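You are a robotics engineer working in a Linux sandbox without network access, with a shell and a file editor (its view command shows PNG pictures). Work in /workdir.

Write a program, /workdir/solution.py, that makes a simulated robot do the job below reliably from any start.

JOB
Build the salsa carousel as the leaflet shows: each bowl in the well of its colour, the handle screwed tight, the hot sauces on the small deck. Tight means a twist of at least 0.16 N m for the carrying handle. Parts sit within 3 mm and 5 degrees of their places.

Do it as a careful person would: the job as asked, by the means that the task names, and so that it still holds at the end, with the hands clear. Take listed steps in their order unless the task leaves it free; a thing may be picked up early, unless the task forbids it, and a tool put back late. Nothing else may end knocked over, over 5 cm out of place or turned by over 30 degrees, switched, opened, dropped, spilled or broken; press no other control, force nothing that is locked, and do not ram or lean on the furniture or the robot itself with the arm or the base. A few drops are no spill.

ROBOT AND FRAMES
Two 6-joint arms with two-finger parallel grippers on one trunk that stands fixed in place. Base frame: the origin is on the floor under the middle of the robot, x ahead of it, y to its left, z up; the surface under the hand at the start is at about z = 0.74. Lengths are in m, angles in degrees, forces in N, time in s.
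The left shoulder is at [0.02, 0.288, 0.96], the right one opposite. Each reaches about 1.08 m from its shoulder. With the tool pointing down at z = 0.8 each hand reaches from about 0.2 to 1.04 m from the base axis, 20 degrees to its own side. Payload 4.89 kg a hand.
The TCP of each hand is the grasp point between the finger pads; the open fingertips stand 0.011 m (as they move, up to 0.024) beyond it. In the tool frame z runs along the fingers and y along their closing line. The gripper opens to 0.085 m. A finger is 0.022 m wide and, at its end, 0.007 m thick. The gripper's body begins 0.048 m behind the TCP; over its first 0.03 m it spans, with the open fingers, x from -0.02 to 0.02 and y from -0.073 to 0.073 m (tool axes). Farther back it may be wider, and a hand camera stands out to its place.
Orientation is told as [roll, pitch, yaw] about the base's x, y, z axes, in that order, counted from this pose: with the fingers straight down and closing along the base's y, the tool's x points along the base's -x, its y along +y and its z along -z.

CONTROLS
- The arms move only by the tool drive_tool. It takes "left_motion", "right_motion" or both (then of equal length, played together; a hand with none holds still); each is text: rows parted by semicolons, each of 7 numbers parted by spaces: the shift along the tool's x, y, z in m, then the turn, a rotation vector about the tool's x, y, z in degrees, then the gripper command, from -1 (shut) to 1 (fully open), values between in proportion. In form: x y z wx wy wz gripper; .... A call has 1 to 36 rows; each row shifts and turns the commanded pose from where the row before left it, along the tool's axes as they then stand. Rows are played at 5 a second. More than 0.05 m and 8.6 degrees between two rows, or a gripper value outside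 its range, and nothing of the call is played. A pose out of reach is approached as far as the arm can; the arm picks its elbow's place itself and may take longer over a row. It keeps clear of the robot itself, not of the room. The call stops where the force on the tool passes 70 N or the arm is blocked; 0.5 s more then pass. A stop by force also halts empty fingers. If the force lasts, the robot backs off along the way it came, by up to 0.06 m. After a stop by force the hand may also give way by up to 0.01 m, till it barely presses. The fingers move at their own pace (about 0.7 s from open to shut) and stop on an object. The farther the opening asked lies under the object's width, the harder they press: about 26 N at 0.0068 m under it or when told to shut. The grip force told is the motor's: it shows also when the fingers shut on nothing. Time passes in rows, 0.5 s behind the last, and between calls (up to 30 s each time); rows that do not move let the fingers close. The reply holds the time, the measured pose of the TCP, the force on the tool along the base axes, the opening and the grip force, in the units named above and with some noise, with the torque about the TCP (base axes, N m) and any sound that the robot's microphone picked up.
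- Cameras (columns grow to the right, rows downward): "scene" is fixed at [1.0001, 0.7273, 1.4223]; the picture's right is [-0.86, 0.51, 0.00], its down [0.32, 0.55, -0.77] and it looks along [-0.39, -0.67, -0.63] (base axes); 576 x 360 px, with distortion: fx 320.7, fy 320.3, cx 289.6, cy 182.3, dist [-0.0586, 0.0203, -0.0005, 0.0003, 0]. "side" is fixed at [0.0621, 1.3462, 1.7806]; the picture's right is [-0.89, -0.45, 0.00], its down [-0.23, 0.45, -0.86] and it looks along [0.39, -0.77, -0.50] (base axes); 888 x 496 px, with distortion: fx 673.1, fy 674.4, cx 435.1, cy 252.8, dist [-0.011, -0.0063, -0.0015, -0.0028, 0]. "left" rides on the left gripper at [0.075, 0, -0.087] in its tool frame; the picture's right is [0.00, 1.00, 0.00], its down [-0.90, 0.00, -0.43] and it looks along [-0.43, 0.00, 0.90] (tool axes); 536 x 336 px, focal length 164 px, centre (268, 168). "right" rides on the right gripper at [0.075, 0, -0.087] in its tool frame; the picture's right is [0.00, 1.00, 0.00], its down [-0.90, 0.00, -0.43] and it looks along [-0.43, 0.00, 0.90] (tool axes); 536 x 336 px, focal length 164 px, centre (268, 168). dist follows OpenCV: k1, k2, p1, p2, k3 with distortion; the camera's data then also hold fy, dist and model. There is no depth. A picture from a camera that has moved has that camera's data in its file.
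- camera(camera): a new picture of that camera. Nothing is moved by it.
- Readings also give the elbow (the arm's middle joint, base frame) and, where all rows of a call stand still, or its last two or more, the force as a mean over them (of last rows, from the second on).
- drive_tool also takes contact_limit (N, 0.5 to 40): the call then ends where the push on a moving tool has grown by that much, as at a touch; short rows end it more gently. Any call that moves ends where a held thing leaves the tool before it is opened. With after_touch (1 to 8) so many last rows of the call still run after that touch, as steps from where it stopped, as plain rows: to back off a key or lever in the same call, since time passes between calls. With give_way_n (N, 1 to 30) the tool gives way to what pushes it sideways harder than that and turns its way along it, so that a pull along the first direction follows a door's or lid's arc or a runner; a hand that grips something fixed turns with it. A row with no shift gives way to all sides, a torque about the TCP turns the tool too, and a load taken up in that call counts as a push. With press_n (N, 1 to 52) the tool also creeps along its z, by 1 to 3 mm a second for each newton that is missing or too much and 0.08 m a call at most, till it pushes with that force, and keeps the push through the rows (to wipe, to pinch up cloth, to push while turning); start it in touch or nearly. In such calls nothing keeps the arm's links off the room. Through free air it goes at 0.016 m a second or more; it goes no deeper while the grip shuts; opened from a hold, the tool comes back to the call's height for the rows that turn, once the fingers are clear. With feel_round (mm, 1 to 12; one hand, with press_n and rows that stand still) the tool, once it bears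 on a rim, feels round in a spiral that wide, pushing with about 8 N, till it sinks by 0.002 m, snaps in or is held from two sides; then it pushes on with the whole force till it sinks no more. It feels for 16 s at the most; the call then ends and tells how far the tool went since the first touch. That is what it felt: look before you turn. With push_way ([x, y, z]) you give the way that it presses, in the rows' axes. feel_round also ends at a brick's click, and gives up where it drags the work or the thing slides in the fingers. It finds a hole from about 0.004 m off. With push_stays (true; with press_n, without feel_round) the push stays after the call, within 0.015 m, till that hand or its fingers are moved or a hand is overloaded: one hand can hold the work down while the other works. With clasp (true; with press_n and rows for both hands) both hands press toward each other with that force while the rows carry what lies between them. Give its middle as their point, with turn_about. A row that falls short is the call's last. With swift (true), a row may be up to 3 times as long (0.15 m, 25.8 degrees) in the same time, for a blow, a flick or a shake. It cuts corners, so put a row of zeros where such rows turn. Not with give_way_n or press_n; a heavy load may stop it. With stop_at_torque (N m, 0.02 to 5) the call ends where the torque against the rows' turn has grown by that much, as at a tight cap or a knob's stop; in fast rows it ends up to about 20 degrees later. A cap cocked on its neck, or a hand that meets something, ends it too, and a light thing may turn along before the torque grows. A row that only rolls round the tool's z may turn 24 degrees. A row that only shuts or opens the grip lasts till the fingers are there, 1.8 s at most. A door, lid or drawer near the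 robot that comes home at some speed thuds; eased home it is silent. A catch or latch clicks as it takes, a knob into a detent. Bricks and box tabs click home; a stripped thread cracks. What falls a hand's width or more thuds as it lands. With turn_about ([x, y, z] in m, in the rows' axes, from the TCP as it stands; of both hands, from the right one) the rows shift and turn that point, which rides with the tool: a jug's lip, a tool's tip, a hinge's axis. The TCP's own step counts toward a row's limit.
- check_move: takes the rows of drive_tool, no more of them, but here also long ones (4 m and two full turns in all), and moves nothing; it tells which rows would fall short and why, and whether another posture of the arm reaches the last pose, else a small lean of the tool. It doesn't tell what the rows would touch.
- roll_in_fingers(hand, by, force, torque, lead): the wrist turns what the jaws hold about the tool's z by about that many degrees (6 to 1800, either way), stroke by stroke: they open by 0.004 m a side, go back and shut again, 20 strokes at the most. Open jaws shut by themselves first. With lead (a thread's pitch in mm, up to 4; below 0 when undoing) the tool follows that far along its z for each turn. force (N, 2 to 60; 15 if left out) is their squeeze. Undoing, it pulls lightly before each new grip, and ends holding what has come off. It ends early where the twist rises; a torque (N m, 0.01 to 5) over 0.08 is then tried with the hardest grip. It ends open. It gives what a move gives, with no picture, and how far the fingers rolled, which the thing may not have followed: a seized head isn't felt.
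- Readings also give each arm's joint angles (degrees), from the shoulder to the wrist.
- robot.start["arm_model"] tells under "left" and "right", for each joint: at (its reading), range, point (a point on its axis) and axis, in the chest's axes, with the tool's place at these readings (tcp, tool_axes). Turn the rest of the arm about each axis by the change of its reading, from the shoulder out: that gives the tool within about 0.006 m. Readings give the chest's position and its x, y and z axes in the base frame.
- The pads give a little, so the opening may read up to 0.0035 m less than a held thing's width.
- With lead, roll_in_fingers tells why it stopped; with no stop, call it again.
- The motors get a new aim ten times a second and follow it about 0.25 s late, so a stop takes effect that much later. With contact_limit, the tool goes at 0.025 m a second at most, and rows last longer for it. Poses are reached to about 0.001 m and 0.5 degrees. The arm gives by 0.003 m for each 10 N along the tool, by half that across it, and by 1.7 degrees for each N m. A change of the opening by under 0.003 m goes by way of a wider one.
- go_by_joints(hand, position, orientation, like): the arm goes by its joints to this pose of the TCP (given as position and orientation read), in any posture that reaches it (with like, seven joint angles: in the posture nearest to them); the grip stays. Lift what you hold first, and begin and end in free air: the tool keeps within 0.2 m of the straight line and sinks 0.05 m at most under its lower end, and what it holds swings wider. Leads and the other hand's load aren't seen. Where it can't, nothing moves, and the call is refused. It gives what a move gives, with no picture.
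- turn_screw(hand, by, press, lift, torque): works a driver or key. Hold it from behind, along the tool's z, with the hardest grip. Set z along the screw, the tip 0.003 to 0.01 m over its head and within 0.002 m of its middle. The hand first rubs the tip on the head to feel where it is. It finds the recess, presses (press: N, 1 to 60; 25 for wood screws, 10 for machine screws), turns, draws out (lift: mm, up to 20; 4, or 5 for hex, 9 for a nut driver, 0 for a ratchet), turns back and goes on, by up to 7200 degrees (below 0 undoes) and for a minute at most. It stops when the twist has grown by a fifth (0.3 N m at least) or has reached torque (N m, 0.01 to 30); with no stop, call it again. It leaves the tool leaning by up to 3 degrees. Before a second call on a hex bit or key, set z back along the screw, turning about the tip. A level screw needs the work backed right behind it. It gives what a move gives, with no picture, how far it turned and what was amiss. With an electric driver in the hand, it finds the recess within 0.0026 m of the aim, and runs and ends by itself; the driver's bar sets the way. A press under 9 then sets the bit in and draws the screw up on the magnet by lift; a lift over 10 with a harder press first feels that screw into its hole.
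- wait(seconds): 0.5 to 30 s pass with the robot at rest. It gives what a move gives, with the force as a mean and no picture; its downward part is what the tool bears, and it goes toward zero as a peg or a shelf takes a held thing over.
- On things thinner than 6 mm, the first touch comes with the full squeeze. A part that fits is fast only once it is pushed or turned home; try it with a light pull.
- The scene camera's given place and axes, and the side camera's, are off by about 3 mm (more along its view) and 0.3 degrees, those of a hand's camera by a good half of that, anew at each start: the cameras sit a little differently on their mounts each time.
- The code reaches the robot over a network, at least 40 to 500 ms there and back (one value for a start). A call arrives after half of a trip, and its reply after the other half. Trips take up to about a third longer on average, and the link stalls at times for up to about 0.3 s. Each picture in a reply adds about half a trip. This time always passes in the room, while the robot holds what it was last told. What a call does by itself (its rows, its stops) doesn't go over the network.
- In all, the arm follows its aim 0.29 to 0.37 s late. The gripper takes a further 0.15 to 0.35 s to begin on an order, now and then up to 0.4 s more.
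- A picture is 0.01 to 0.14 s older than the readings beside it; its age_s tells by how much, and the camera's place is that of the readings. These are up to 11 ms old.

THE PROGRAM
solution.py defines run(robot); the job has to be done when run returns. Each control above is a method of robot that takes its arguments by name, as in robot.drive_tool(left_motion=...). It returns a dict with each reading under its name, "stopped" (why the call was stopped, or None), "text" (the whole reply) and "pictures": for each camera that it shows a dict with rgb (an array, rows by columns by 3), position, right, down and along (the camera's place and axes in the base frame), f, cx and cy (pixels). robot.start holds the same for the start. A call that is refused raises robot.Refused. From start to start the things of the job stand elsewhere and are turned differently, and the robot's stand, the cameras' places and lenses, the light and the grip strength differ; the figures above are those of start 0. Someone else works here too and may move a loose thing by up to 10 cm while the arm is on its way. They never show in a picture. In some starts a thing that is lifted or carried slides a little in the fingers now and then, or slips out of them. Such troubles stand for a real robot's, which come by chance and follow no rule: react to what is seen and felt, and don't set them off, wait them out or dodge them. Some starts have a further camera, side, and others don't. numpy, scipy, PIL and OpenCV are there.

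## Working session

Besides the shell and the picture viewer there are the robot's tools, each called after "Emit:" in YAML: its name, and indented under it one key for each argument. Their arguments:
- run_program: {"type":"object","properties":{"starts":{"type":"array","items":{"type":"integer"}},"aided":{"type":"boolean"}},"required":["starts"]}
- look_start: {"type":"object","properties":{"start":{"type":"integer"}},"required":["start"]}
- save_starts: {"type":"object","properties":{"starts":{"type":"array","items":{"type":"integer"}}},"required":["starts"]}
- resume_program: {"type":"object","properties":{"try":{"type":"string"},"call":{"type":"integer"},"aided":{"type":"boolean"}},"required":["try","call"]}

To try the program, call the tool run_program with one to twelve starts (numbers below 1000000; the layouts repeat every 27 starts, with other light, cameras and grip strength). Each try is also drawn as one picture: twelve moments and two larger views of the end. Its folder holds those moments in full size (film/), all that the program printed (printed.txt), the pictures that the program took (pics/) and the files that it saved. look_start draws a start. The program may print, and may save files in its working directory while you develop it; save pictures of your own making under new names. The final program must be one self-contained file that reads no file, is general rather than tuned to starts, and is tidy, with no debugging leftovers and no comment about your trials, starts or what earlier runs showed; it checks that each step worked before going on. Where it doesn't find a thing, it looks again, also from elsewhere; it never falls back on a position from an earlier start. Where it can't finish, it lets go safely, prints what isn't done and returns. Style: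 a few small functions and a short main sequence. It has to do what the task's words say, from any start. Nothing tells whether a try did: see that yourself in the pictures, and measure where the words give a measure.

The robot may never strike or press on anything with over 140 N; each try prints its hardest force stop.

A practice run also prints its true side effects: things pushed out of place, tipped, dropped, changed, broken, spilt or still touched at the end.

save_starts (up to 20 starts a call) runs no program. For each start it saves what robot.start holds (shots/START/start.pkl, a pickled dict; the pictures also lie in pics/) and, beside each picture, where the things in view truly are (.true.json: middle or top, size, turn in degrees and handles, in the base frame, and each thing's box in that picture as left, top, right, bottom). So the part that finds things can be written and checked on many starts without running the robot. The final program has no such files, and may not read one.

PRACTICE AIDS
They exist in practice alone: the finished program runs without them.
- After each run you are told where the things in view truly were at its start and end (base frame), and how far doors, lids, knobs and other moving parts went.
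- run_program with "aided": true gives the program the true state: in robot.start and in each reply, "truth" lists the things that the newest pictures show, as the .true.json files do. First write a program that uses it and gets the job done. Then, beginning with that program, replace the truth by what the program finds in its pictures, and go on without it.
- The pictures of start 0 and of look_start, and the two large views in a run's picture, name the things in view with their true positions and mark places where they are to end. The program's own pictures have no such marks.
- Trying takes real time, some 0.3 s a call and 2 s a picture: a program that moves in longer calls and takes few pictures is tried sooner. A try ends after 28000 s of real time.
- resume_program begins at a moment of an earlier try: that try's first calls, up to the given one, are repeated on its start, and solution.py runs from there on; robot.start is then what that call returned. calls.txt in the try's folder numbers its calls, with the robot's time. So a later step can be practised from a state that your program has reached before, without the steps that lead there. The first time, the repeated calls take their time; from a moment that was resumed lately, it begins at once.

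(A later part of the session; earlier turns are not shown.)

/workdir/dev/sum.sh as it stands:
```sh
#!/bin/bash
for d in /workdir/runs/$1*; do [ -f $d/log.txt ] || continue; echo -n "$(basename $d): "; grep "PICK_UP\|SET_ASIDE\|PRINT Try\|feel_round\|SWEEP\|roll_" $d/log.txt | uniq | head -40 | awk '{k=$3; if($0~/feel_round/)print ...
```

Emit:
run_program:
  starts: [82,84,86,89,90,93,100,102,83]
  aided: true

```text
start 82: the program ran to its end; ended at 991 s after 576 calls; force stops 0; side effects: none; picture: runs/016_start82/film.png
truly, at the start (base frame, m): carousel foot middle [0.638, -0.108, 0.823], turned -89.0 degrees; bearing ring middle [0.862, -0.517, 0.745], turned -39.0 degrees; large deck middle [0.654, 0.286, 0.768], turned -112.0 degrees; spacer tube middle [0.415, -0.531, 0.751], turned 87.0 degrees; small deck middle [0.685, -0.297, 0.767], turned -146.0 degrees; red salsa bowl middle [0.716, -0.489, 0.768], turned -54.0 degrees; green salsa bowl middle [0.516, -0.384, 0.768], turned -5.0 degrees; yellow salsa bowl middle [0.49, -0.205, 0.758], turned 45.0 degrees; blue salsa bowl middle [0.585, -0.599, 0.758], turned -177.0 degrees; hot sauce bottle middle [0.485, -0.075, 0.788], turned -47.0 degrees; hot sauce bottle middle [0.475, 0.23, 0.798], turned 25.0 degrees; hot sauce bottle middle [0.732, 0.017, 0.788], turned -114.0 degrees; carrying handle middle [0.504, -0.281, 0.798], turned 175.0 degrees; deck board middle [0.613, 0.19, 0.745], turned -90.0 degrees; carousel leaflet middle [0.916, -0.134, 0.873], turned -95.0 degrees; bowl board middle [0.613, -0.4, 0.75], turned -90.0 degrees
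truly, at the end (base frame, m): carousel foot middle [0.638, -0.108, 0.823], turned -89.0 degrees; bearing ring middle [0.637, -0.108, 0.769], turned -9.0 degrees; large deck middle [0.638, -0.108, 0.792], turned -105.0 degrees; spacer tube middle [0.617, -0.512, 0.761], turned 92.0 degrees; small deck middle [0.681, -0.316, 0.767], turned -147.0 degrees; red salsa bowl middle [0.6, -0.041, 0.8], turned -54.0 degrees; green salsa bowl middle [0.572, -0.147, 0.8], turned 27.0 degrees; yellow salsa bowl middle [0.677, -0.175, 0.8], turned 60.0 degrees; blue salsa bowl middle [0.706, -0.069, 0.8], turned -73.0 degrees; hot sauce bottle middle [0.485, -0.075, 0.788], turned -47.0 degrees; hot sauce bottle middle [0.475, 0.23, 0.798], turned 25.0 degrees; hot sauce bottle middle [0.732, 0.017, 0.788], turned -114.0 degrees; carrying handle middle [0.5, -0.299, 0.798], turned 175.0 degrees; bowl board middle [0.608, -0.419, 0.75], turned -90.0 degrees; folded blue t-shirt middle [0.643, 0.598, 0.771], turned -89.0 degrees
Trying again: the hand met something on its way to the spacer tube.
Trying again: the hand met something on its way to the spacer tube.
Trying again: the hand met something on its way to the spacer tube.
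Trying again: the hand met something on its way to the spacer tube.
Trying again: the hand met something on its way to the spacer tube.
Trying again: the hand met something on its way to the spacer tube.
Trying again: the hand met something on its way to the spacer tube.
Trying again: the hand met something on its way to the spacer tube.
Trying again: the hand met something on its way to the spacer tube.
Trying again: the hand met something on its way to the spacer tube.
Trying again: the hand met something on its way to the spacer tube.
Stopped, as all tries with the spacer tube have failed. Not done: the spacer tube on the rod; the small deck on the rod; the handle screwed tight; the hot sauce in the first well; the hot sauce in the second well; the hot sauce in the third well; a last look; the blue bowl in the blue well; the yellow bowl in the yellow well; the green bowl in the green well; the red bowl in the red well.
END calls 576 pics 141 real 1335 cpu 68 MB 343

start 84: the program ran to its end; ended at 1102 s after 617 calls; force stops 0; side effects: none; picture: runs/016_start84/film.png
truly, at the start (base frame, m): carousel foot middle [0.719, -0.032, 0.823], turned -21.0 degrees; bearing ring middle [0.876, -0.395, 0.745], turned 32.0 degrees; large deck middle [0.68, 0.239, 0.768], turned -1.0 degrees; spacer tube middle [0.505, -0.267, 0.775], turned -97.0 degrees; small deck middle [0.717, -0.248, 0.767], turned -90.0 degrees; red salsa bowl middle [0.533, 0.024, 0.758], turned 19.0 degrees; green salsa bowl middle [0.646, -0.41, 0.768], turned 177.0 degrees; yellow salsa bowl middle [0.549, -0.158, 0.765], turned 77.0 degrees; blue salsa bowl middle [0.475, -0.428, 0.768], turned 23.0 degrees; hot sauce bottle middle [0.523, 0.365, 0.798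], turned 150.0 degrees; hot sauce bottle middle [0.583, -0.064, 0.788], turned 5.0 degrees; hot sauce bottle middle [0.466, -0.089, 0.788], turned 32.0 degrees; carrying handle middle [0.632, -0.524, 0.754], turned 0.0 degrees; bowl board middle [0.638, -0.319, 0.75], turned -90.0 degrees; deck board middle [0.663, 0.24, 0.745], turned -90.0 degrees
truly, at the end (base frame, m): carousel foot middle [0.72, -0.032, 0.823], turned -21.0 degrees; bearing ring middle [0.72, -0.032, 0.769], turned 12.0 degrees; large deck middle [0.72, -0.032, 0.792], turned -44.0 degrees; spacer tube middle [0.719, -0.032, 0.835], turned 173.0 degrees; small deck middle [0.72, -0.032, 0.877], turned -44.0 degrees; red salsa bowl middle [0.642, -0.033, 0.8], turned 21.0 degrees; green salsa bowl middle [0.722, -0.109, 0.8], turned -168.0 degrees; yellow salsa bowl middle [0.798, -0.031, 0.8], turned 2.0 degrees; blue salsa bowl middle [0.719, 0.045, 0.8], turned -34.0 degrees; hot sauce bottle middle [0.761, -0.043, 0.913], turned -127.0 degrees; hot sauce bottle middle [0.709, 0.009, 0.913], turned -84.0 degrees; hot sauce bottle middle [0.691, -0.062, 0.913], turned 121.0 degrees; carrying handle middle [0.72, -0.032, 0.943], turned -127.0 degrees; carousel leaflet middle [0.961, -0.046, 0.873], turned -93.0 degrees; deck board middle [0.663, 0.24, 0.745], turned -90.0 degrees; bowl board middle [0.638, -0.319, 0.75], turned -90.0 degrees
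Trying again: the right arm found no way out of the work.
Trying again: the right arm found no way out of the work.
Trying again: the right arm found no way out of the work.
Trying again: the right arm found no way out of the work.
Trying again: the right arm found no way out of the work.
Trying again: the right arm found no way out of the work.
Trying again: the right arm found no way out of the work.
Trying again: the right arm found no way out of the work.
Trying again: the right arm found no way out of the work.
Trying again: the right arm found no way out of the work.
Trying again: the right arm found no way out of the work.
Trying again: the right arm found no way out of the work.
Stopped, as all tries with the foot have failed. Not done: a last look; the blue bowl in the blue well; the yellow bowl in the yellow well; the green bowl in the green well; the red bowl in the red well; the hot sauce in the first well; the hot sauce in the second well; the hot sauce in the third well.
END calls 617 pics 132 real 1704 cpu 69 MB 343

start 86: the program ran to its end; ended at 1099 s after 609 calls; force stops 0; side effects: none; picture: runs/016_start86/film.png
truly, at the start (base frame, m): carousel foot middle [0.754, -0.077, 0.823], turned 14.0 degrees; bearing ring middle [0.603, -0.505, 0.753], turned 23.0 degrees; large deck middle [0.765, 0.286, 0.768], turned -100.0 degrees; spacer tube middle [0.949, -0.297, 0.765], turned -165.0 degrees; small deck middle [0.816, -0.304, 0.767], turned 96.0 degrees; red salsa bowl middle [0.581, -0.357, 0.765], turned 20.0 degrees; green salsa bowl middle [0.837, -0.479, 0.768], turned 24.0 degrees; yellow salsa bowl middle [0.643, -0.238, 0.768], turned 0.0 degrees; blue salsa bowl middle [0.606, -0.137, 0.758],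 turned -166.0 degrees; hot sauce bottle middle [0.597, 0.084, 0.788], turned 19.0 degrees; hot sauce bottle middle [0.764, 0.107, 0.788], turned -32.0 degrees; hot sauce bottle middle [0.916, 0.06, 0.788], turned -99.0 degrees; carrying handle middle [0.921, -0.474, 0.798], turned -174.0 degrees; bowl board middle [0.763, -0.35, 0.75], turned -90.0 degrees; deck board middle [0.744, 0.259, 0.745], turned -89.0 degrees
truly, at the end (base frame, m): carousel foot middle [0.754, -0.077, 0.823], turned 14.0 degrees; bearing ring middle [0.755, -0.077, 0.769], turned 83.0 degrees; large deck middle [0.754, -0.077, 0.792], turned -120.0 degrees; spacer tube middle [0.755, -0.077, 0.835], turned -166.0 degrees; small deck middle [0.755, -0.077, 0.877], turned 120.0 degrees; red salsa bowl middle [0.735, -0.002, 0.8], turned -25.0 degrees; green salsa bowl middle [0.679, -0.097, 0.8], turned 24.0 degrees; yellow salsa bowl middle [0.774, -0.152, 0.8], turned -16.0 degrees; blue salsa bowl middle [0.828, -0.057, 0.8], turned 179.0 degrees; hot sauce bottle middle [0.792, -0.055, 0.913], turned 18.0 degrees; hot sauce bottle middle [0.755, -0.119, 0.913], turned 14.0 degrees; hot sauce bottle middle [0.718, -0.056, 0.913], turned -83.0 degrees; carrying handle middle [0.754, -0.077, 0.944], turned -171.0 degrees
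Trying again: the bearing ring or a thing near it isn't where it was.
The carousel is built.
END calls 609 pics 143 real 1619 cpu 62 MB 360

start 89: the program ran to its end; ended at 1078 s after 588 calls; force stops 0; side effects: none; picture: runs/016_start89/film.png
truly, at the start (base frame, m): carousel foot middle [0.773, -0.131, 0.823], turned 169.0 degrees; bearing ring middle [0.909, -0.448, 0.745], turned 30.0 degrees; large deck middle [0.754, 0.1, 0.768], turned 87.0 degrees; spacer tube middle [0.643, -0.324, 0.775], turned 173.0 degrees; small deck middle [0.793, -0.33, 0.767], turned -90.0 degrees; red salsa bowl middle [0.612, -0.423, 0.768], turned -79.0 degrees; green salsa bowl middle [0.602, -0.568, 0.763], turned 74.0 degrees; yellow salsa bowl middle [0.793, -0.485, 0.768], turned -41.0 degrees; blue salsa bowl middle [0.859, -0.575, 0.758], turned -67.0 degrees; hot sauce bottle middle [0.515, 0.046, 0.788], turned 11.0 degrees; hot sauce bottle middle [0.63, 0.374, 0.755], turned -178.0 degrees; hot sauce bottle middle [0.642, -0.056, 0.788], turned -82.0 degrees; carrying handle middle [0.522, -0.432, 0.788], turned 2.0 degrees; bowl board middle [0.713, -0.4, 0.75], turned -90.0 degrees; deck board middle [0.713, 0.19, 0.745], turned -90.0 degrees
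truly, at the end (base frame, m): carousel foot middle [0.772, -0.131, 0.823], turned 168.0 degrees; bearing ring middle [0.772, -0.13, 0.769], turned 30.0 degrees; large deck middle [0.772, -0.131, 0.792], turned 110.0 degrees; spacer tube middle [0.772, -0.131, 0.835], turned 133.0 degrees; small deck middle [0.772, -0.131, 0.877], turned -130.0 degrees; red salsa bowl middle [0.842, -0.163, 0.8], turned 46.0 degrees; green salsa bowl middle [0.805, -0.06, 0.8], turned 105.0 degrees; yellow salsa bowl middle [0.702, -0.099, 0.8], turned -35.0 degrees; blue salsa bowl middle [0.741, -0.2, 0.8], turned 14.0 degrees; hot sauce bottle middle [0.739, -0.104, 0.913], turned -17.0 degrees; hot sauce bottle middle [0.766, -0.173, 0.913], turned -147.0 degrees; hot sauce bottle middle [0.812, -0.117, 0.913], turned -31.0 degrees; carrying handle middle [0.772, -0.131, 0.944], turned 73.0 degrees
Trying again: the yellow bowl or a thing near it isn't where it was.
The carousel is built.
END calls 588 pics 136 real 1640 cpu 60 MB 339

start 90: the program ran to its end; ended at 1043 s after 579 calls; force stops 0; side effects: none; picture: runs/016_start90/film.png
truly, at the start (base frame, m): carousel foot middle [0.641, -0.016, 0.823], turned -166.0 degrees; bearing ring middle [0.81, -0.358, 0.755], turned 33.0 degrees; large deck middle [0.8, 0.39, 0.768], turned -101.0 degrees; spacer tube middle [0.868, -0.479, 0.765], turned -88.0 degrees; small deck middle [0.793, -0.23, 0.767], turned -90.0 degrees; red salsa bowl middle [0.731, -0.363, 0.768], turned -93.0 degrees; green salsa bowl middle [0.587, -0.439, 0.768], turned -56.0 degrees; yellow salsa bowl middle [0.85, -0.042, 0.758], turned 84.0 degrees; blue salsa bowl middle [0.585, -0.189, 0.768], turned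 -9.0 degrees; hot sauce bottle middle [0.546, 0.369, 0.798], turned -129.0 degrees; hot sauce bottle middle [0.61, 0.389, 0.798], turned -36.0 degrees; hot sauce bottle middle [0.552, 0.127, 0.788], turned 28.0 degrees; carrying handle middle [0.756, -0.506, 0.754], turned 6.0 degrees; bowl board middle [0.713, -0.3, 0.75], turned -90.0 degrees; deck board middle [0.71, 0.299, 0.745], turned -93.0 degrees
truly, at the end (base frame, m): carousel foot middle [0.641, -0.016, 0.823], turned -166.0 degrees; bearing ring middle [0.641, -0.017, 0.769], turned 28.0 degrees; large deck middle [0.641, -0.016, 0.792], turned -121.0 degrees; spacer tube middle [0.64, -0.016, 0.835], turned -59.0 degrees; small deck middle [0.64, -0.017, 0.877], turned -121.0 degrees; red salsa bowl middle [0.622, 0.059, 0.8], turned -109.0 degrees; green salsa bowl middle [0.565, -0.036, 0.8], turned -57.0 degrees; yellow salsa bowl middle [0.659, -0.092, 0.8], turned 113.0 degrees; blue salsa bowl middle [0.717, 0.003, 0.8], turned -10.0 degrees; hot sauce bottle middle [0.605, 0.006, 0.913], turned 169.0 degrees; hot sauce bottle middle [0.64, -0.059, 0.913], turned -127.0 degrees; hot sauce bottle middle [0.678, 0.004, 0.913], turned 87.0 degrees; carrying handle middle [0.641, -0.016, 0.944], turned -151.0 degrees
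The carousel is built.
END calls 579 pics 131 real 1587 cpu 62 MB 343

start 93: the program ran to its end; ended at 1381 s after 712 calls; force stops 0; side effects: none; picture: runs/016_start93/film.png
truly, at the start (base frame, m): carousel foot middle [0.796, 0.031, 0.823], turned 79.0 degrees; bearing ring middle [0.725, -0.327, 0.755], turned -108.0 degrees; large deck middle [0.792, 0.362, 0.768], turned -103.0 degrees; spacer tube middle [0.871, -0.27, 0.775], turned 167.0 degrees; small deck middle [0.761, -0.168, 0.767], turned 16.0 degrees; red salsa bowl middle [0.779, -0.433, 0.758], turned 114.0 degrees; green salsa bowl middle [0.864, -0.426, 0.758], turned 18.0 degrees; yellow salsa bowl middle [0.621, -0.009, 0.758], turned 45.0 degrees; blue salsa bowl middle [0.564, -0.253, 0.764], turned 177.0 degrees; hot sauce bottle middle [0.749, 0.187, 0.788], turned 179.0 degrees; hot sauce bottle middle [0.612, 0.369, 0.798], turned -2.0 degrees; hot sauce bottle middle [0.609, 0.544, 0.754], turned -172.0 degrees; carrying handle middle [0.661, -0.458, 0.788], turned -44.0 degrees; bowl board middle [0.751, -0.254, 0.75], turned -86.0 degrees
truly, at the end (base frame, m): carousel foot middle [0.796, 0.031, 0.823], turned 79.0 degrees; bearing ring middle [0.796, 0.031, 0.769], turned -113.0 degrees; large deck middle [0.796, 0.031, 0.792], turned -122.0 degrees; spacer tube middle [0.796, 0.031, 0.835], turned 167.0 degrees; small deck middle [0.796, 0.031, 0.877], turned -1.0 degrees; red salsa bowl middle [0.779, 0.107, 0.8], turned 171.0 degrees; green salsa bowl middle [0.72, 0.014, 0.8], turned 53.0 degrees; yellow salsa bowl middle [0.813, -0.045, 0.8], turned 103.0 degrees; blue salsa bowl middle [0.87, 0.047, 0.8], turned -85.0 degrees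; hot sauce bottle middle [0.76, 0.054, 0.913], turned -137.0 degrees; hot sauce bottle middle [0.796, -0.011, 0.913], turned 28.0 degrees; hot sauce bottle middle [0.835, 0.053, 0.913], turned 58.0 degrees; carrying handle middle [0.796, 0.031, 0.943], turned 58.0 degrees
Trying again: the green bowl or a thing near it isn't where it was.
The carousel is built.
END calls 712 pics 158 real 2093 cpu 74 MB 343

start 100: the program ran to its end; ended at 2692 s after 1688 calls; force stops 0; side effects: none; picture: runs/016_start100/film.png
truly, at the start (base frame, m): carousel foot middle [0.66, 0.039, 0.823], turned -167.0 degrees; bearing ring middle [0.754, -0.316, 0.755], turned 175.0 degrees; large deck middle [0.801, 0.43, 0.768], turned -42.0 degrees; spacer tube middle [0.722, -0.433, 0.751], turned -175.0 degrees; small deck middle [0.768, -0.18, 0.767], turned -91.0 degrees; red salsa bowl middle [0.656, -0.183, 0.768], turned -170.0 degrees; green salsa bowl middle [0.622, -0.431, 0.758], turned -13.0 degrees; yellow salsa bowl middle [0.531, -0.18, 0.765], turned 31.0 degrees; blue salsa bowl middle [0.789, -0.426, 0.758], turned 53.0 degrees; hot sauce bottle middle [0.684, 0.178, 0.788], turned -58.0 degrees; hot sauce bottle middle [0.526, 0.156, 0.788], turned 37.0 degrees; hot sauce bottle middle [0.52, 0.243, 0.788], turned 93.0 degrees; carrying handle middle [0.898, -0.279, 0.788], turned -64.0 degrees; deck board middle [0.713, 0.34, 0.745], turned -90.0 degrees; bowl board middle [0.713, -0.25, 0.75], turned -90.0 degrees; carousel leaflet middle [1.014, 0.031, 0.873], turned -92.0 degrees
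truly, at the end (base frame, m): carousel foot middle [0.659, 0.039, 0.823], turned -170.0 degrees; bearing ring middle [0.66, 0.039, 0.769], turned 172.0 degrees; large deck middle [0.659, 0.039, 0.792], turned -47.0 degrees; spacer tube middle [0.659, 0.04, 0.835], turned 5.0 degrees; small deck middle [0.659, 0.04, 0.877], turned -43.0 degrees; red salsa bowl middle [0.581, 0.041, 0.8], turned -171.0 degrees; green salsa bowl middle [0.62, -0.162, 0.768], turned 15.0 degrees; yellow salsa bowl middle [0.737, 0.036, 0.8], turned -49.0 degrees; blue salsa bowl middle [0.662, 0.117, 0.8], turned -158.0 degrees; hot sauce bottle middle [0.629, 0.01, 0.913], turned 93.0 degrees; hot sauce bottle middle [0.646, 0.082, 0.913], turned -82.0 degrees; hot sauce bottle middle [0.701, 0.031, 0.913], turned 94.0 degrees; carrying handle middle [0.659, 0.039, 0.943], turned -66.0 degrees; bowl board middle [0.713, -0.25, 0.75], turned -90.0 degrees
Trying again: the green bowl can't be made out in the fingers.
Trying again: the green bowl did not go into its place.
Trying again: the green bowl did not go into its place.
Trying again: the green bowl did not go into its place.
Trying again: the green bowl did not go into its place.
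Trying again: the green bowl did not go into its place.
Trying again: the green bowl did not go into its place.
Trying again: the green bowl did not go into its place.
Trying again: the green bowl did not go into its place.
Trying again: the green bowl did not go into its place.
Trying again: the green bowl did not go into its place.
Trying again: the green bowl did not go into its place.
Stopped, as all tries with the green bowl have failed. Not done: the green bowl in the green well; the red bowl in the red well; the hot sauce in the first well; the hot sauce in the second well; the hot sauce in the third well.
END calls 1688 pics 363 real 3991 cpu 124 MB 349

start 102: the program ran to its end; ended at 1158 s after 639 calls; force stops 0; side effects: none; picture: runs/016_start102/film.png
truly, at the start (base frame, m): carousel foot middle [0.576, 0.038, 0.823], turned -172.0 degrees; bearing ring middle [0.712, -0.455, 0.745], turned -107.0 degrees; large deck middle [0.77, 0.399, 0.768], turned -88.0 degrees; spacer tube middle [0.72, -0.355, 0.775], turned 145.0 degrees; small deck middle [0.733, -0.231, 0.767], turned -111.0 degrees; red salsa bowl middle [0.862, -0.387, 0.758], turned -71.0 degrees; green salsa bowl middle [0.559, -0.436, 0.758], turned 1.0 degrees; yellow salsa bowl middle [0.498, -0.149, 0.768], turned 102.0 degrees; blue salsa bowl middle [0.501, -0.272, 0.768], turned -70.0 degrees; hot sauce bottle middle [0.567, 0.407, 0.798], turned 46.0 degrees; hot sauce bottle middle [0.595, 0.52, 0.755], turned -11.0 degrees; hot sauce bottle middle [0.469, 0.406, 0.788], turned -11.0 degrees; carrying handle middle [0.857, -0.209, 0.788], turned 50.0 degrees; bowl board middle [0.663, -0.25, 0.75], turned -90.0 degrees; deck board middle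 [0.663, 0.34, 0.745], turned -90.0 degrees
truly, at the end (base frame, m): carousel foot middle [0.576, 0.038, 0.823], turned -173.0 degrees; bearing ring middle [0.576, 0.039, 0.769], turned -62.0 degrees; large deck middle [0.576, 0.038, 0.792], turned -121.0 degrees; spacer tube middle [0.576, 0.039, 0.835], turned 171.0 degrees; small deck middle [0.575, 0.039, 0.877], turned -123.0 degrees; red salsa bowl middle [0.557, 0.113, 0.8], turned -38.0 degrees; green salsa bowl middle [0.501, 0.019, 0.8], turned 58.0 degrees; yellow salsa bowl middle [0.595, -0.038, 0.8], turned 130.0 degrees; blue salsa bowl middle [0.652, 0.057, 0.8], turned -148.0 degrees; hot sauce bottle middle [0.54, 0.063, 0.913], turned -77.0 degrees; hot sauce bottle middle [0.573, -0.004, 0.913], turned -92.0 degrees; hot sauce bottle middle [0.613, 0.058, 0.913], turned 46.0 degrees; carrying handle middle [0.576, 0.038, 0.944], turned 35.0 degrees; bowl board middle [0.663, -0.25, 0.75], turned -90.0 degrees; carousel leaflet middle [0.948, 0.05, 0.873], turned -90.0 degrees; deck board middle [0.663, 0.34, 0.745], turned -90.0 degrees
Trying again: the hand met something on its way to the hot sauce.
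Trying again: the hand met something on its way to the hot sauce.
Trying again: the hand met something on its way to the hot sauce.
Trying again: the right arm found no way out of the work.
Trying again: the right arm found no way out of the work.
Trying again: the right arm found no way out of the work.
Trying again: the right arm found no way out of the work.
Trying again: the right arm found no way out of the work.
Trying again: the right arm found no way out of the work.
Trying again: the right arm found no way out of the work.
Trying again: the right arm found no way out of the work.
Trying again: the right arm found no way out of the work.
Trying again: the right arm found no way out of the work.
Trying again: the right arm found no way out of the work.
Trying again: the right arm found no way out of the work.
Stopped, as all tries with the foot have failed. Not done: a last look; the blue bowl in the blue well; the yellow bowl in the yellow well; the green bowl in the green well; the red bowl in the red well; the hot sauce in the first well; the hot sauce in the second well; the hot sauce in the third well.
END calls 639 pics 136 real 1833 cpu 68 MB 344

start 83: the program ran to its end; ended at 988 s after 538 calls; force stops 0; side effects: none; picture: runs/016_start83/film.png
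truly, at the start (base frame, m): carousel foot middle [0.647, -0.016, 0.823], turned 90.0 degrees; bearing ring middle [0.73, -0.35, 0.755], turned 173.0 degrees; large deck middle [0.776, 0.264, 0.768], turned 96.0 degrees; spacer tube middle [0.752, -0.292, 0.775], turned 12.0 degrees; small deck middle [0.858, -0.307, 0.767], turned 81.0 degrees; red salsa bowl middle [0.9, -0.151, 0.758], turned -24.0 degrees; green salsa bowl middle [0.767, -0.537, 0.758], turned -115.0 degrees; yellow salsa bowl middle [0.719, -0.161, 0.758], turned 50.0 degrees; blue salsa bowl middle [0.599, -0.458, 0.768], turned -169.0 degrees; hot sauce bottle middle [0.567, 0.145, 0.788], turned 177.0 degrees; hot sauce bottle middle [0.815, 0.077, 0.788], turned 20.0 degrees; hot sauce bottle middle [0.637, -0.137, 0.788], turned 120.0 degrees; carrying handle middle [0.627, -0.383, 0.798], turned 110.0 degrees; bowl board middle [0.763, -0.35, 0.75], turned -90.0 degrees; deck board middle [0.763, 0.24, 0.745], turned -90.0 degrees
truly, at the end (base frame, m): carousel foot middle [0.648, -0.015, 0.823], turned 90.0 degrees; bearing ring middle [0.647, -0.015, 0.769], turned 114.0 degrees; large deck middle [0.647, -0.015, 0.792], turned 92.0 degrees; spacer tube middle [0.647, -0.014, 0.835], turned 42.0 degrees; small deck middle [0.648, -0.014, 0.877], turned 92.0 degrees; red salsa bowl middle [0.704, -0.067, 0.8], turned -52.0 degrees; green salsa bowl middle [0.7, 0.042, 0.8], turned -67.0 degrees; yellow salsa bowl middle [0.591, 0.038, 0.8], turned 52.0 degrees; blue salsa bowl middle [0.594, -0.072, 0.8], turned -167.0 degrees; hot sauce bottle middle [0.567, 0.145, 0.788], turned 177.0 degrees; hot sauce bottle middle [0.692, -0.012, 0.912], turned -68.0 degrees; hot sauce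 bottle middle [0.626, -0.235, 0.798], turned 120.0 degrees; carrying handle middle [0.648, -0.015, 0.944], turned 113.0 degrees; deck board middle [0.763, 0.24, 0.745], turned -90.0 degrees; carousel leaflet middle [1.064, -0.031, 0.873], turned -89.0 degrees; bowl board middle [0.763, -0.35, 0.75], turned -90.0 degrees
Trying again: the green bowl or a thing near it isn't where it was.
Trying again: the left arm found no way out of the work.
Trying again: the left arm found no way out of the work.
Trying again: the left arm found no way out of the work.
Trying again: the left arm found no way out of the work.
Trying again: the left arm found no way out of the work.
Trying again: the left arm found no way out of the work.
Trying again: the left arm found no way out of the work.
Trying again: the left arm found no way out of the work.
Trying again: the left arm found no way out of the work.
Trying again: the left arm found no way out of the work.
Trying again: the left arm found no way out of the work.
Trying again: the left arm found no way out of the work.
Stopped, as all tries with the hot sauce have failed. Not done: the hot sauce in the second well; the hot sauce in the third well; a last look; the blue bowl in the blue well; the yellow bowl in the yellow well; the green bowl in the green well; the red bowl in the red well; the hot sauce in the first well.
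END calls 538 pics 117 real 1495 cpu 65 MB 343
```

```bash
cd /workdir && dev/sum.sh 016; grep -n "TRUE new place\|PRINT\|SET_ASIDE\|search" runs/016_start82/log.txt | cut -c1-200 | head -70
```

```text
016_start100:  SW 84:bea 116:lar 153:blu 184:yel 216:gre 252:red 284:spa aside 288:spa 320:spa 357:sma 388:car@@@ 440:hot 472:hot 503:hot 534:hot 592:gre !612 aside 661:gre !728 aside 756:gre !822 aside 848:gre !914 aside 943:gre !1009 aside 1039:gre !1105 aside 1135:gre !1201
016_start102:  SW 84:bea 117:lar~~ 157:blu 188:yel 220:gre 250:red 281:spa 321:sma 358:car@@@ 419:hot 448:hot 484:hot !494 510:hot !517 533:hot !540 556:hot~ !587 !591 !595 !599 !603 !607 !611 !615 !619 !623 !627 !631
016_start82:  SW 84:bea 122:lar 162:blu 198:yel 230:gre 263:red 297:spa aside 301:spa~ 333:spa !341 357:spa !364 380:spa !387 403:spa !410 426:spa !433 449:spa !455 471:spa !477 493:spa !499 515:spa !522 538:spa !545 561:spa !568
016_start83:  SW 84:bea aside 116:hot 147:lar~ 187:blu 217:yel 254:gre !261 277:gre 306:red 336:spa 370:sma 401:car@@@ 450:hot 486:hot !486 490:hot !490 494:hot !494 498:hot !498 502:hot !502 506:hot !506 510:hot !510 514:hot !514 518:hot !518 522:hot !522 526:hot
016_start84:  SW 84:bea 117:lar~ 155:blu 185:yel 215:gre 248:red 280:spa 313:sma 349:car aside 353:car 384:car~@@@ 442:hot 472:hot 504:hot 534:hot !565 !569 !573 !577 !581 !585 !589 !593 !597 !601 !605 !609
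016_start86:  SW 81:bea !86 102:bea 134:lar 168:blu 200:yel 233:gre 269:red 306:spa 340:sma 373:car@@@ 427:hot 457:hot 491:hot aside aside 526:hot 556:hot
016_start89:  SW 81:bea 114:lar~ 154:blu 189:yel !196 212:yel 245:gre 276:red 309:spa 344:sma 377:car@@@ 433:hot 462:hot 498:hot aside 502:hot 533:hot
016_start90:  SW 84:bea 122:lar~ 164:blu 197:yel 228:gre 264:red 294:spa 330:sma 362:car aside 366:car 398:car@@@ 458:hot 488:hot 519:hot
016_start93:  SW 84:bea 118:lar~ 156:blu~ 193:yel 224:gre !231 247:gre 282:red 319:spa~ 360:sma 392:car@@@ 444:hot 474:hot aside aside 511:hot 547:hot aside aside 586:hot 621:hot 657:hot
63:  84   107   search foot            [ 637.3 -108.7  740. ] lean 0.0 TRUE err [-0.7 -0.7  0.5] tilt 0
64:  84   107   search large deck      [653.6 285.5 749.9] lean 0.0 TRUE err [-0.4 -0.5 -0.1] tilt 0
65:  84   107   search small deck      [ 684.6 -297.5  750. ] lean 0.0 TRUE err [-0.4 -0.5  0. ] tilt 0
66:  84   107   search blue bowl       [ 584.8 -599.8  740. ] lean 0.0 TRUE err [-0.2 -0.8  0.1] tilt 0
67:  84   107   search yellow bowl     [ 489.6 -205.6  740. ] lean 0.0 TRUE err [-0.4 -0.6  0.1] tilt 0
68:  84   107   search green bowl      [ 515.7 -384.7  750. ] lean 0.0 TRUE err [-0.3 -0.7  0.2] tilt 0
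69:  84   107   search red bowl        [ 715.7 -489.5  750. ] lean 0.0 TRUE err [-0.3 -0.5  0.1] tilt 0
70:  84   107   search hot sauce       [484.5 -75.7 740. ] lean 0.0 TRUE err [-0.5 -0.7 -0. ] tilt 0
71:  84   107   search hot sauce       [731.6  16.3 740. ] lean 0.0 TRUE err [-0.4 -0.7 -0. ] tilt 0
72:  84   107   search hot sauce       [474.6 229.5 750. ] lean 0.0 TRUE err [-0.4 -0.5 -0. ] tilt 0
73:  84   107   search carrying handle [ 503.5 -281.6  750. ] lean 0.0 TRUE err [-0.5 -0.6  0.2] tilt 0
74:  84   107   search spacer tube     [ 439.4 -532.6  750.7] lean 89.6 TRUE err [-0.4 -0.5 -0.2] tilt 90
75:  84   107   search bearing ring    [ 861.7 -517.3  740. ] lean 0.0 TRUE err [-0.3 -0.3 -0. ] tilt 0
97:  99   167   TRUE new place bearing ring [0.637, -0.112, 0.93] tilt 0
122: 121   198   TRUE new place bearing ring [0.637, -0.108, 0.769] tilt 0
148: 139   230   TRUE new place large deck [0.637, -0.109, 0.943] tilt 0
173: 161   263   TRUE new place large deck [0.638, -0.108, 0.792] tilt 0
198: 179   301   TRUE new place blue salsa bowl [0.707, -0.07, 0.942] tilt 0
219: 197   327   TRUE new place blue salsa bowl [0.706, -0.07, 0.8] tilt 0
245: 215   361   TRUE new place yellow salsa bowl [0.675, -0.176, 0.944] tilt 0
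262: 229   387   TRUE new place yellow salsa bowl [0.677, -0.175, 0.8] tilt 0
287: 246   420   TRUE new place green salsa bowl [0.569, -0.146, 0.942] tilt 0
306: 262   445   TRUE new place green salsa bowl [0.572, -0.147, 0.8] tilt 0
333: 281   481   TRUE new place red salsa bowl [0.601, -0.041, 0.942] tilt 0
351: 296   506   TRUE new place red salsa bowl [0.6, -0.041, 0.8] tilt 0
365: 301   512 SET_ASIDE spacer tube
393: 318   547   TRUE new place spacer tube [0.617, -0.507, 0.936] tilt 89
410: 332   587   TRUE new place spacer tube [0.617, -0.511, 0.761] tilt 90
411: 332   587   TRUE new place small deck [0.681, -0.316, 0.767] tilt 0
412: 332   587   TRUE new place carrying handle [0.5, -0.298, 0.798] tilt 0
413: 332   587   TRUE new place bowl board [0.608, -0.419, 0.75] tilt 0
430: 341   605 PRINT Trying again: the hand met something on its way to the spacer tube.
446: 357   624   search spacer tube     [ 641.3 -511.4  760.7] lean 90.3 TRUE err [-0.5 -1.2 -0.4] tilt 90
457: 364   641 PRINT Trying again: the hand met something on its way to the spacer tube.
473: 380   665   search spacer tube     [ 641.4 -511.3  760.8] lean 90.3 TRUE err [-0.5 -1.  -0.4] tilt 90
484: 387   682 PRINT Trying again: the hand met something on its way to the spacer tube.
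500: 403   701   search spacer tube     [ 641.4 -511.3  760.6] lean 89.7 TRUE err [-0.4 -1.1 -0.3] tilt 90
511: 410   718 PRINT Trying again: the hand met something on its way to the spacer tube.
527: 426   742   search spacer tube     [ 641.3 -511.3  760.3] lean 90.1 TRUE err [-0.5 -1.  -0.8] tilt 90
538: 433   758 PRINT Trying again: the hand met something on its way to the spacer tube.
554: 449   777   search spacer tube     [ 641.4 -511.5  760.1] lean 89.6 TRUE err [-0.4 -1.2 -0.7] tilt 90
564: 455   793 PRINT Trying again: the hand met something on its way to the spacer tube.
580: 471   815   search spacer tube     [ 641.6 -511.2  760.6] lean 90.0 TRUE err [-0.3 -1.1 -0.4] tilt 90
590: 477   830 PRINT Trying again: the hand met something on its way to the spacer tube.
606: 493   849   search spacer tube     [ 641.5 -511.6  759.9] lean 89.6 TRUE err [-0.4 -1.3 -0.9] tilt 90
616: 499   865 PRINT Trying again: the hand met something on its way to the spacer tube.
632: 515   889   search spacer tube     [ 641.5 -511.4  760.3] lean 90.1 TRUE err [-0.4 -1.  -0.8] tilt 90
643: 522   905 PRINT Trying again: the hand met something on its way to the spacer tube.
659: 538   924   search spacer tube     [ 641.6 -511.4  760.3] lean 89.6 TRUE err [-0.2 -0.2 -0.6] tilt 90
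670: 545   941 PRINT Trying again: the hand met something on its way to the spacer tube.
686: 561   965   search spacer tube     [ 641.9 -511.3  760.3] lean 90.0 TRUE err [ 0.1 -0.2 -0.7] tilt 90
697: 568   980 PRINT Trying again: the hand met something on its way to the spacer tube.
708: 576   991 PRINT Stopped, as all tries with the spacer tube have failed. Not done: the spacer tube on the rod; the small deck on the rod; the handle screwed tight; the hot sauce in the first well;
709: 576   991 PRINT END calls 576 pics 141 real 1335 cpu 68 MB 343
```

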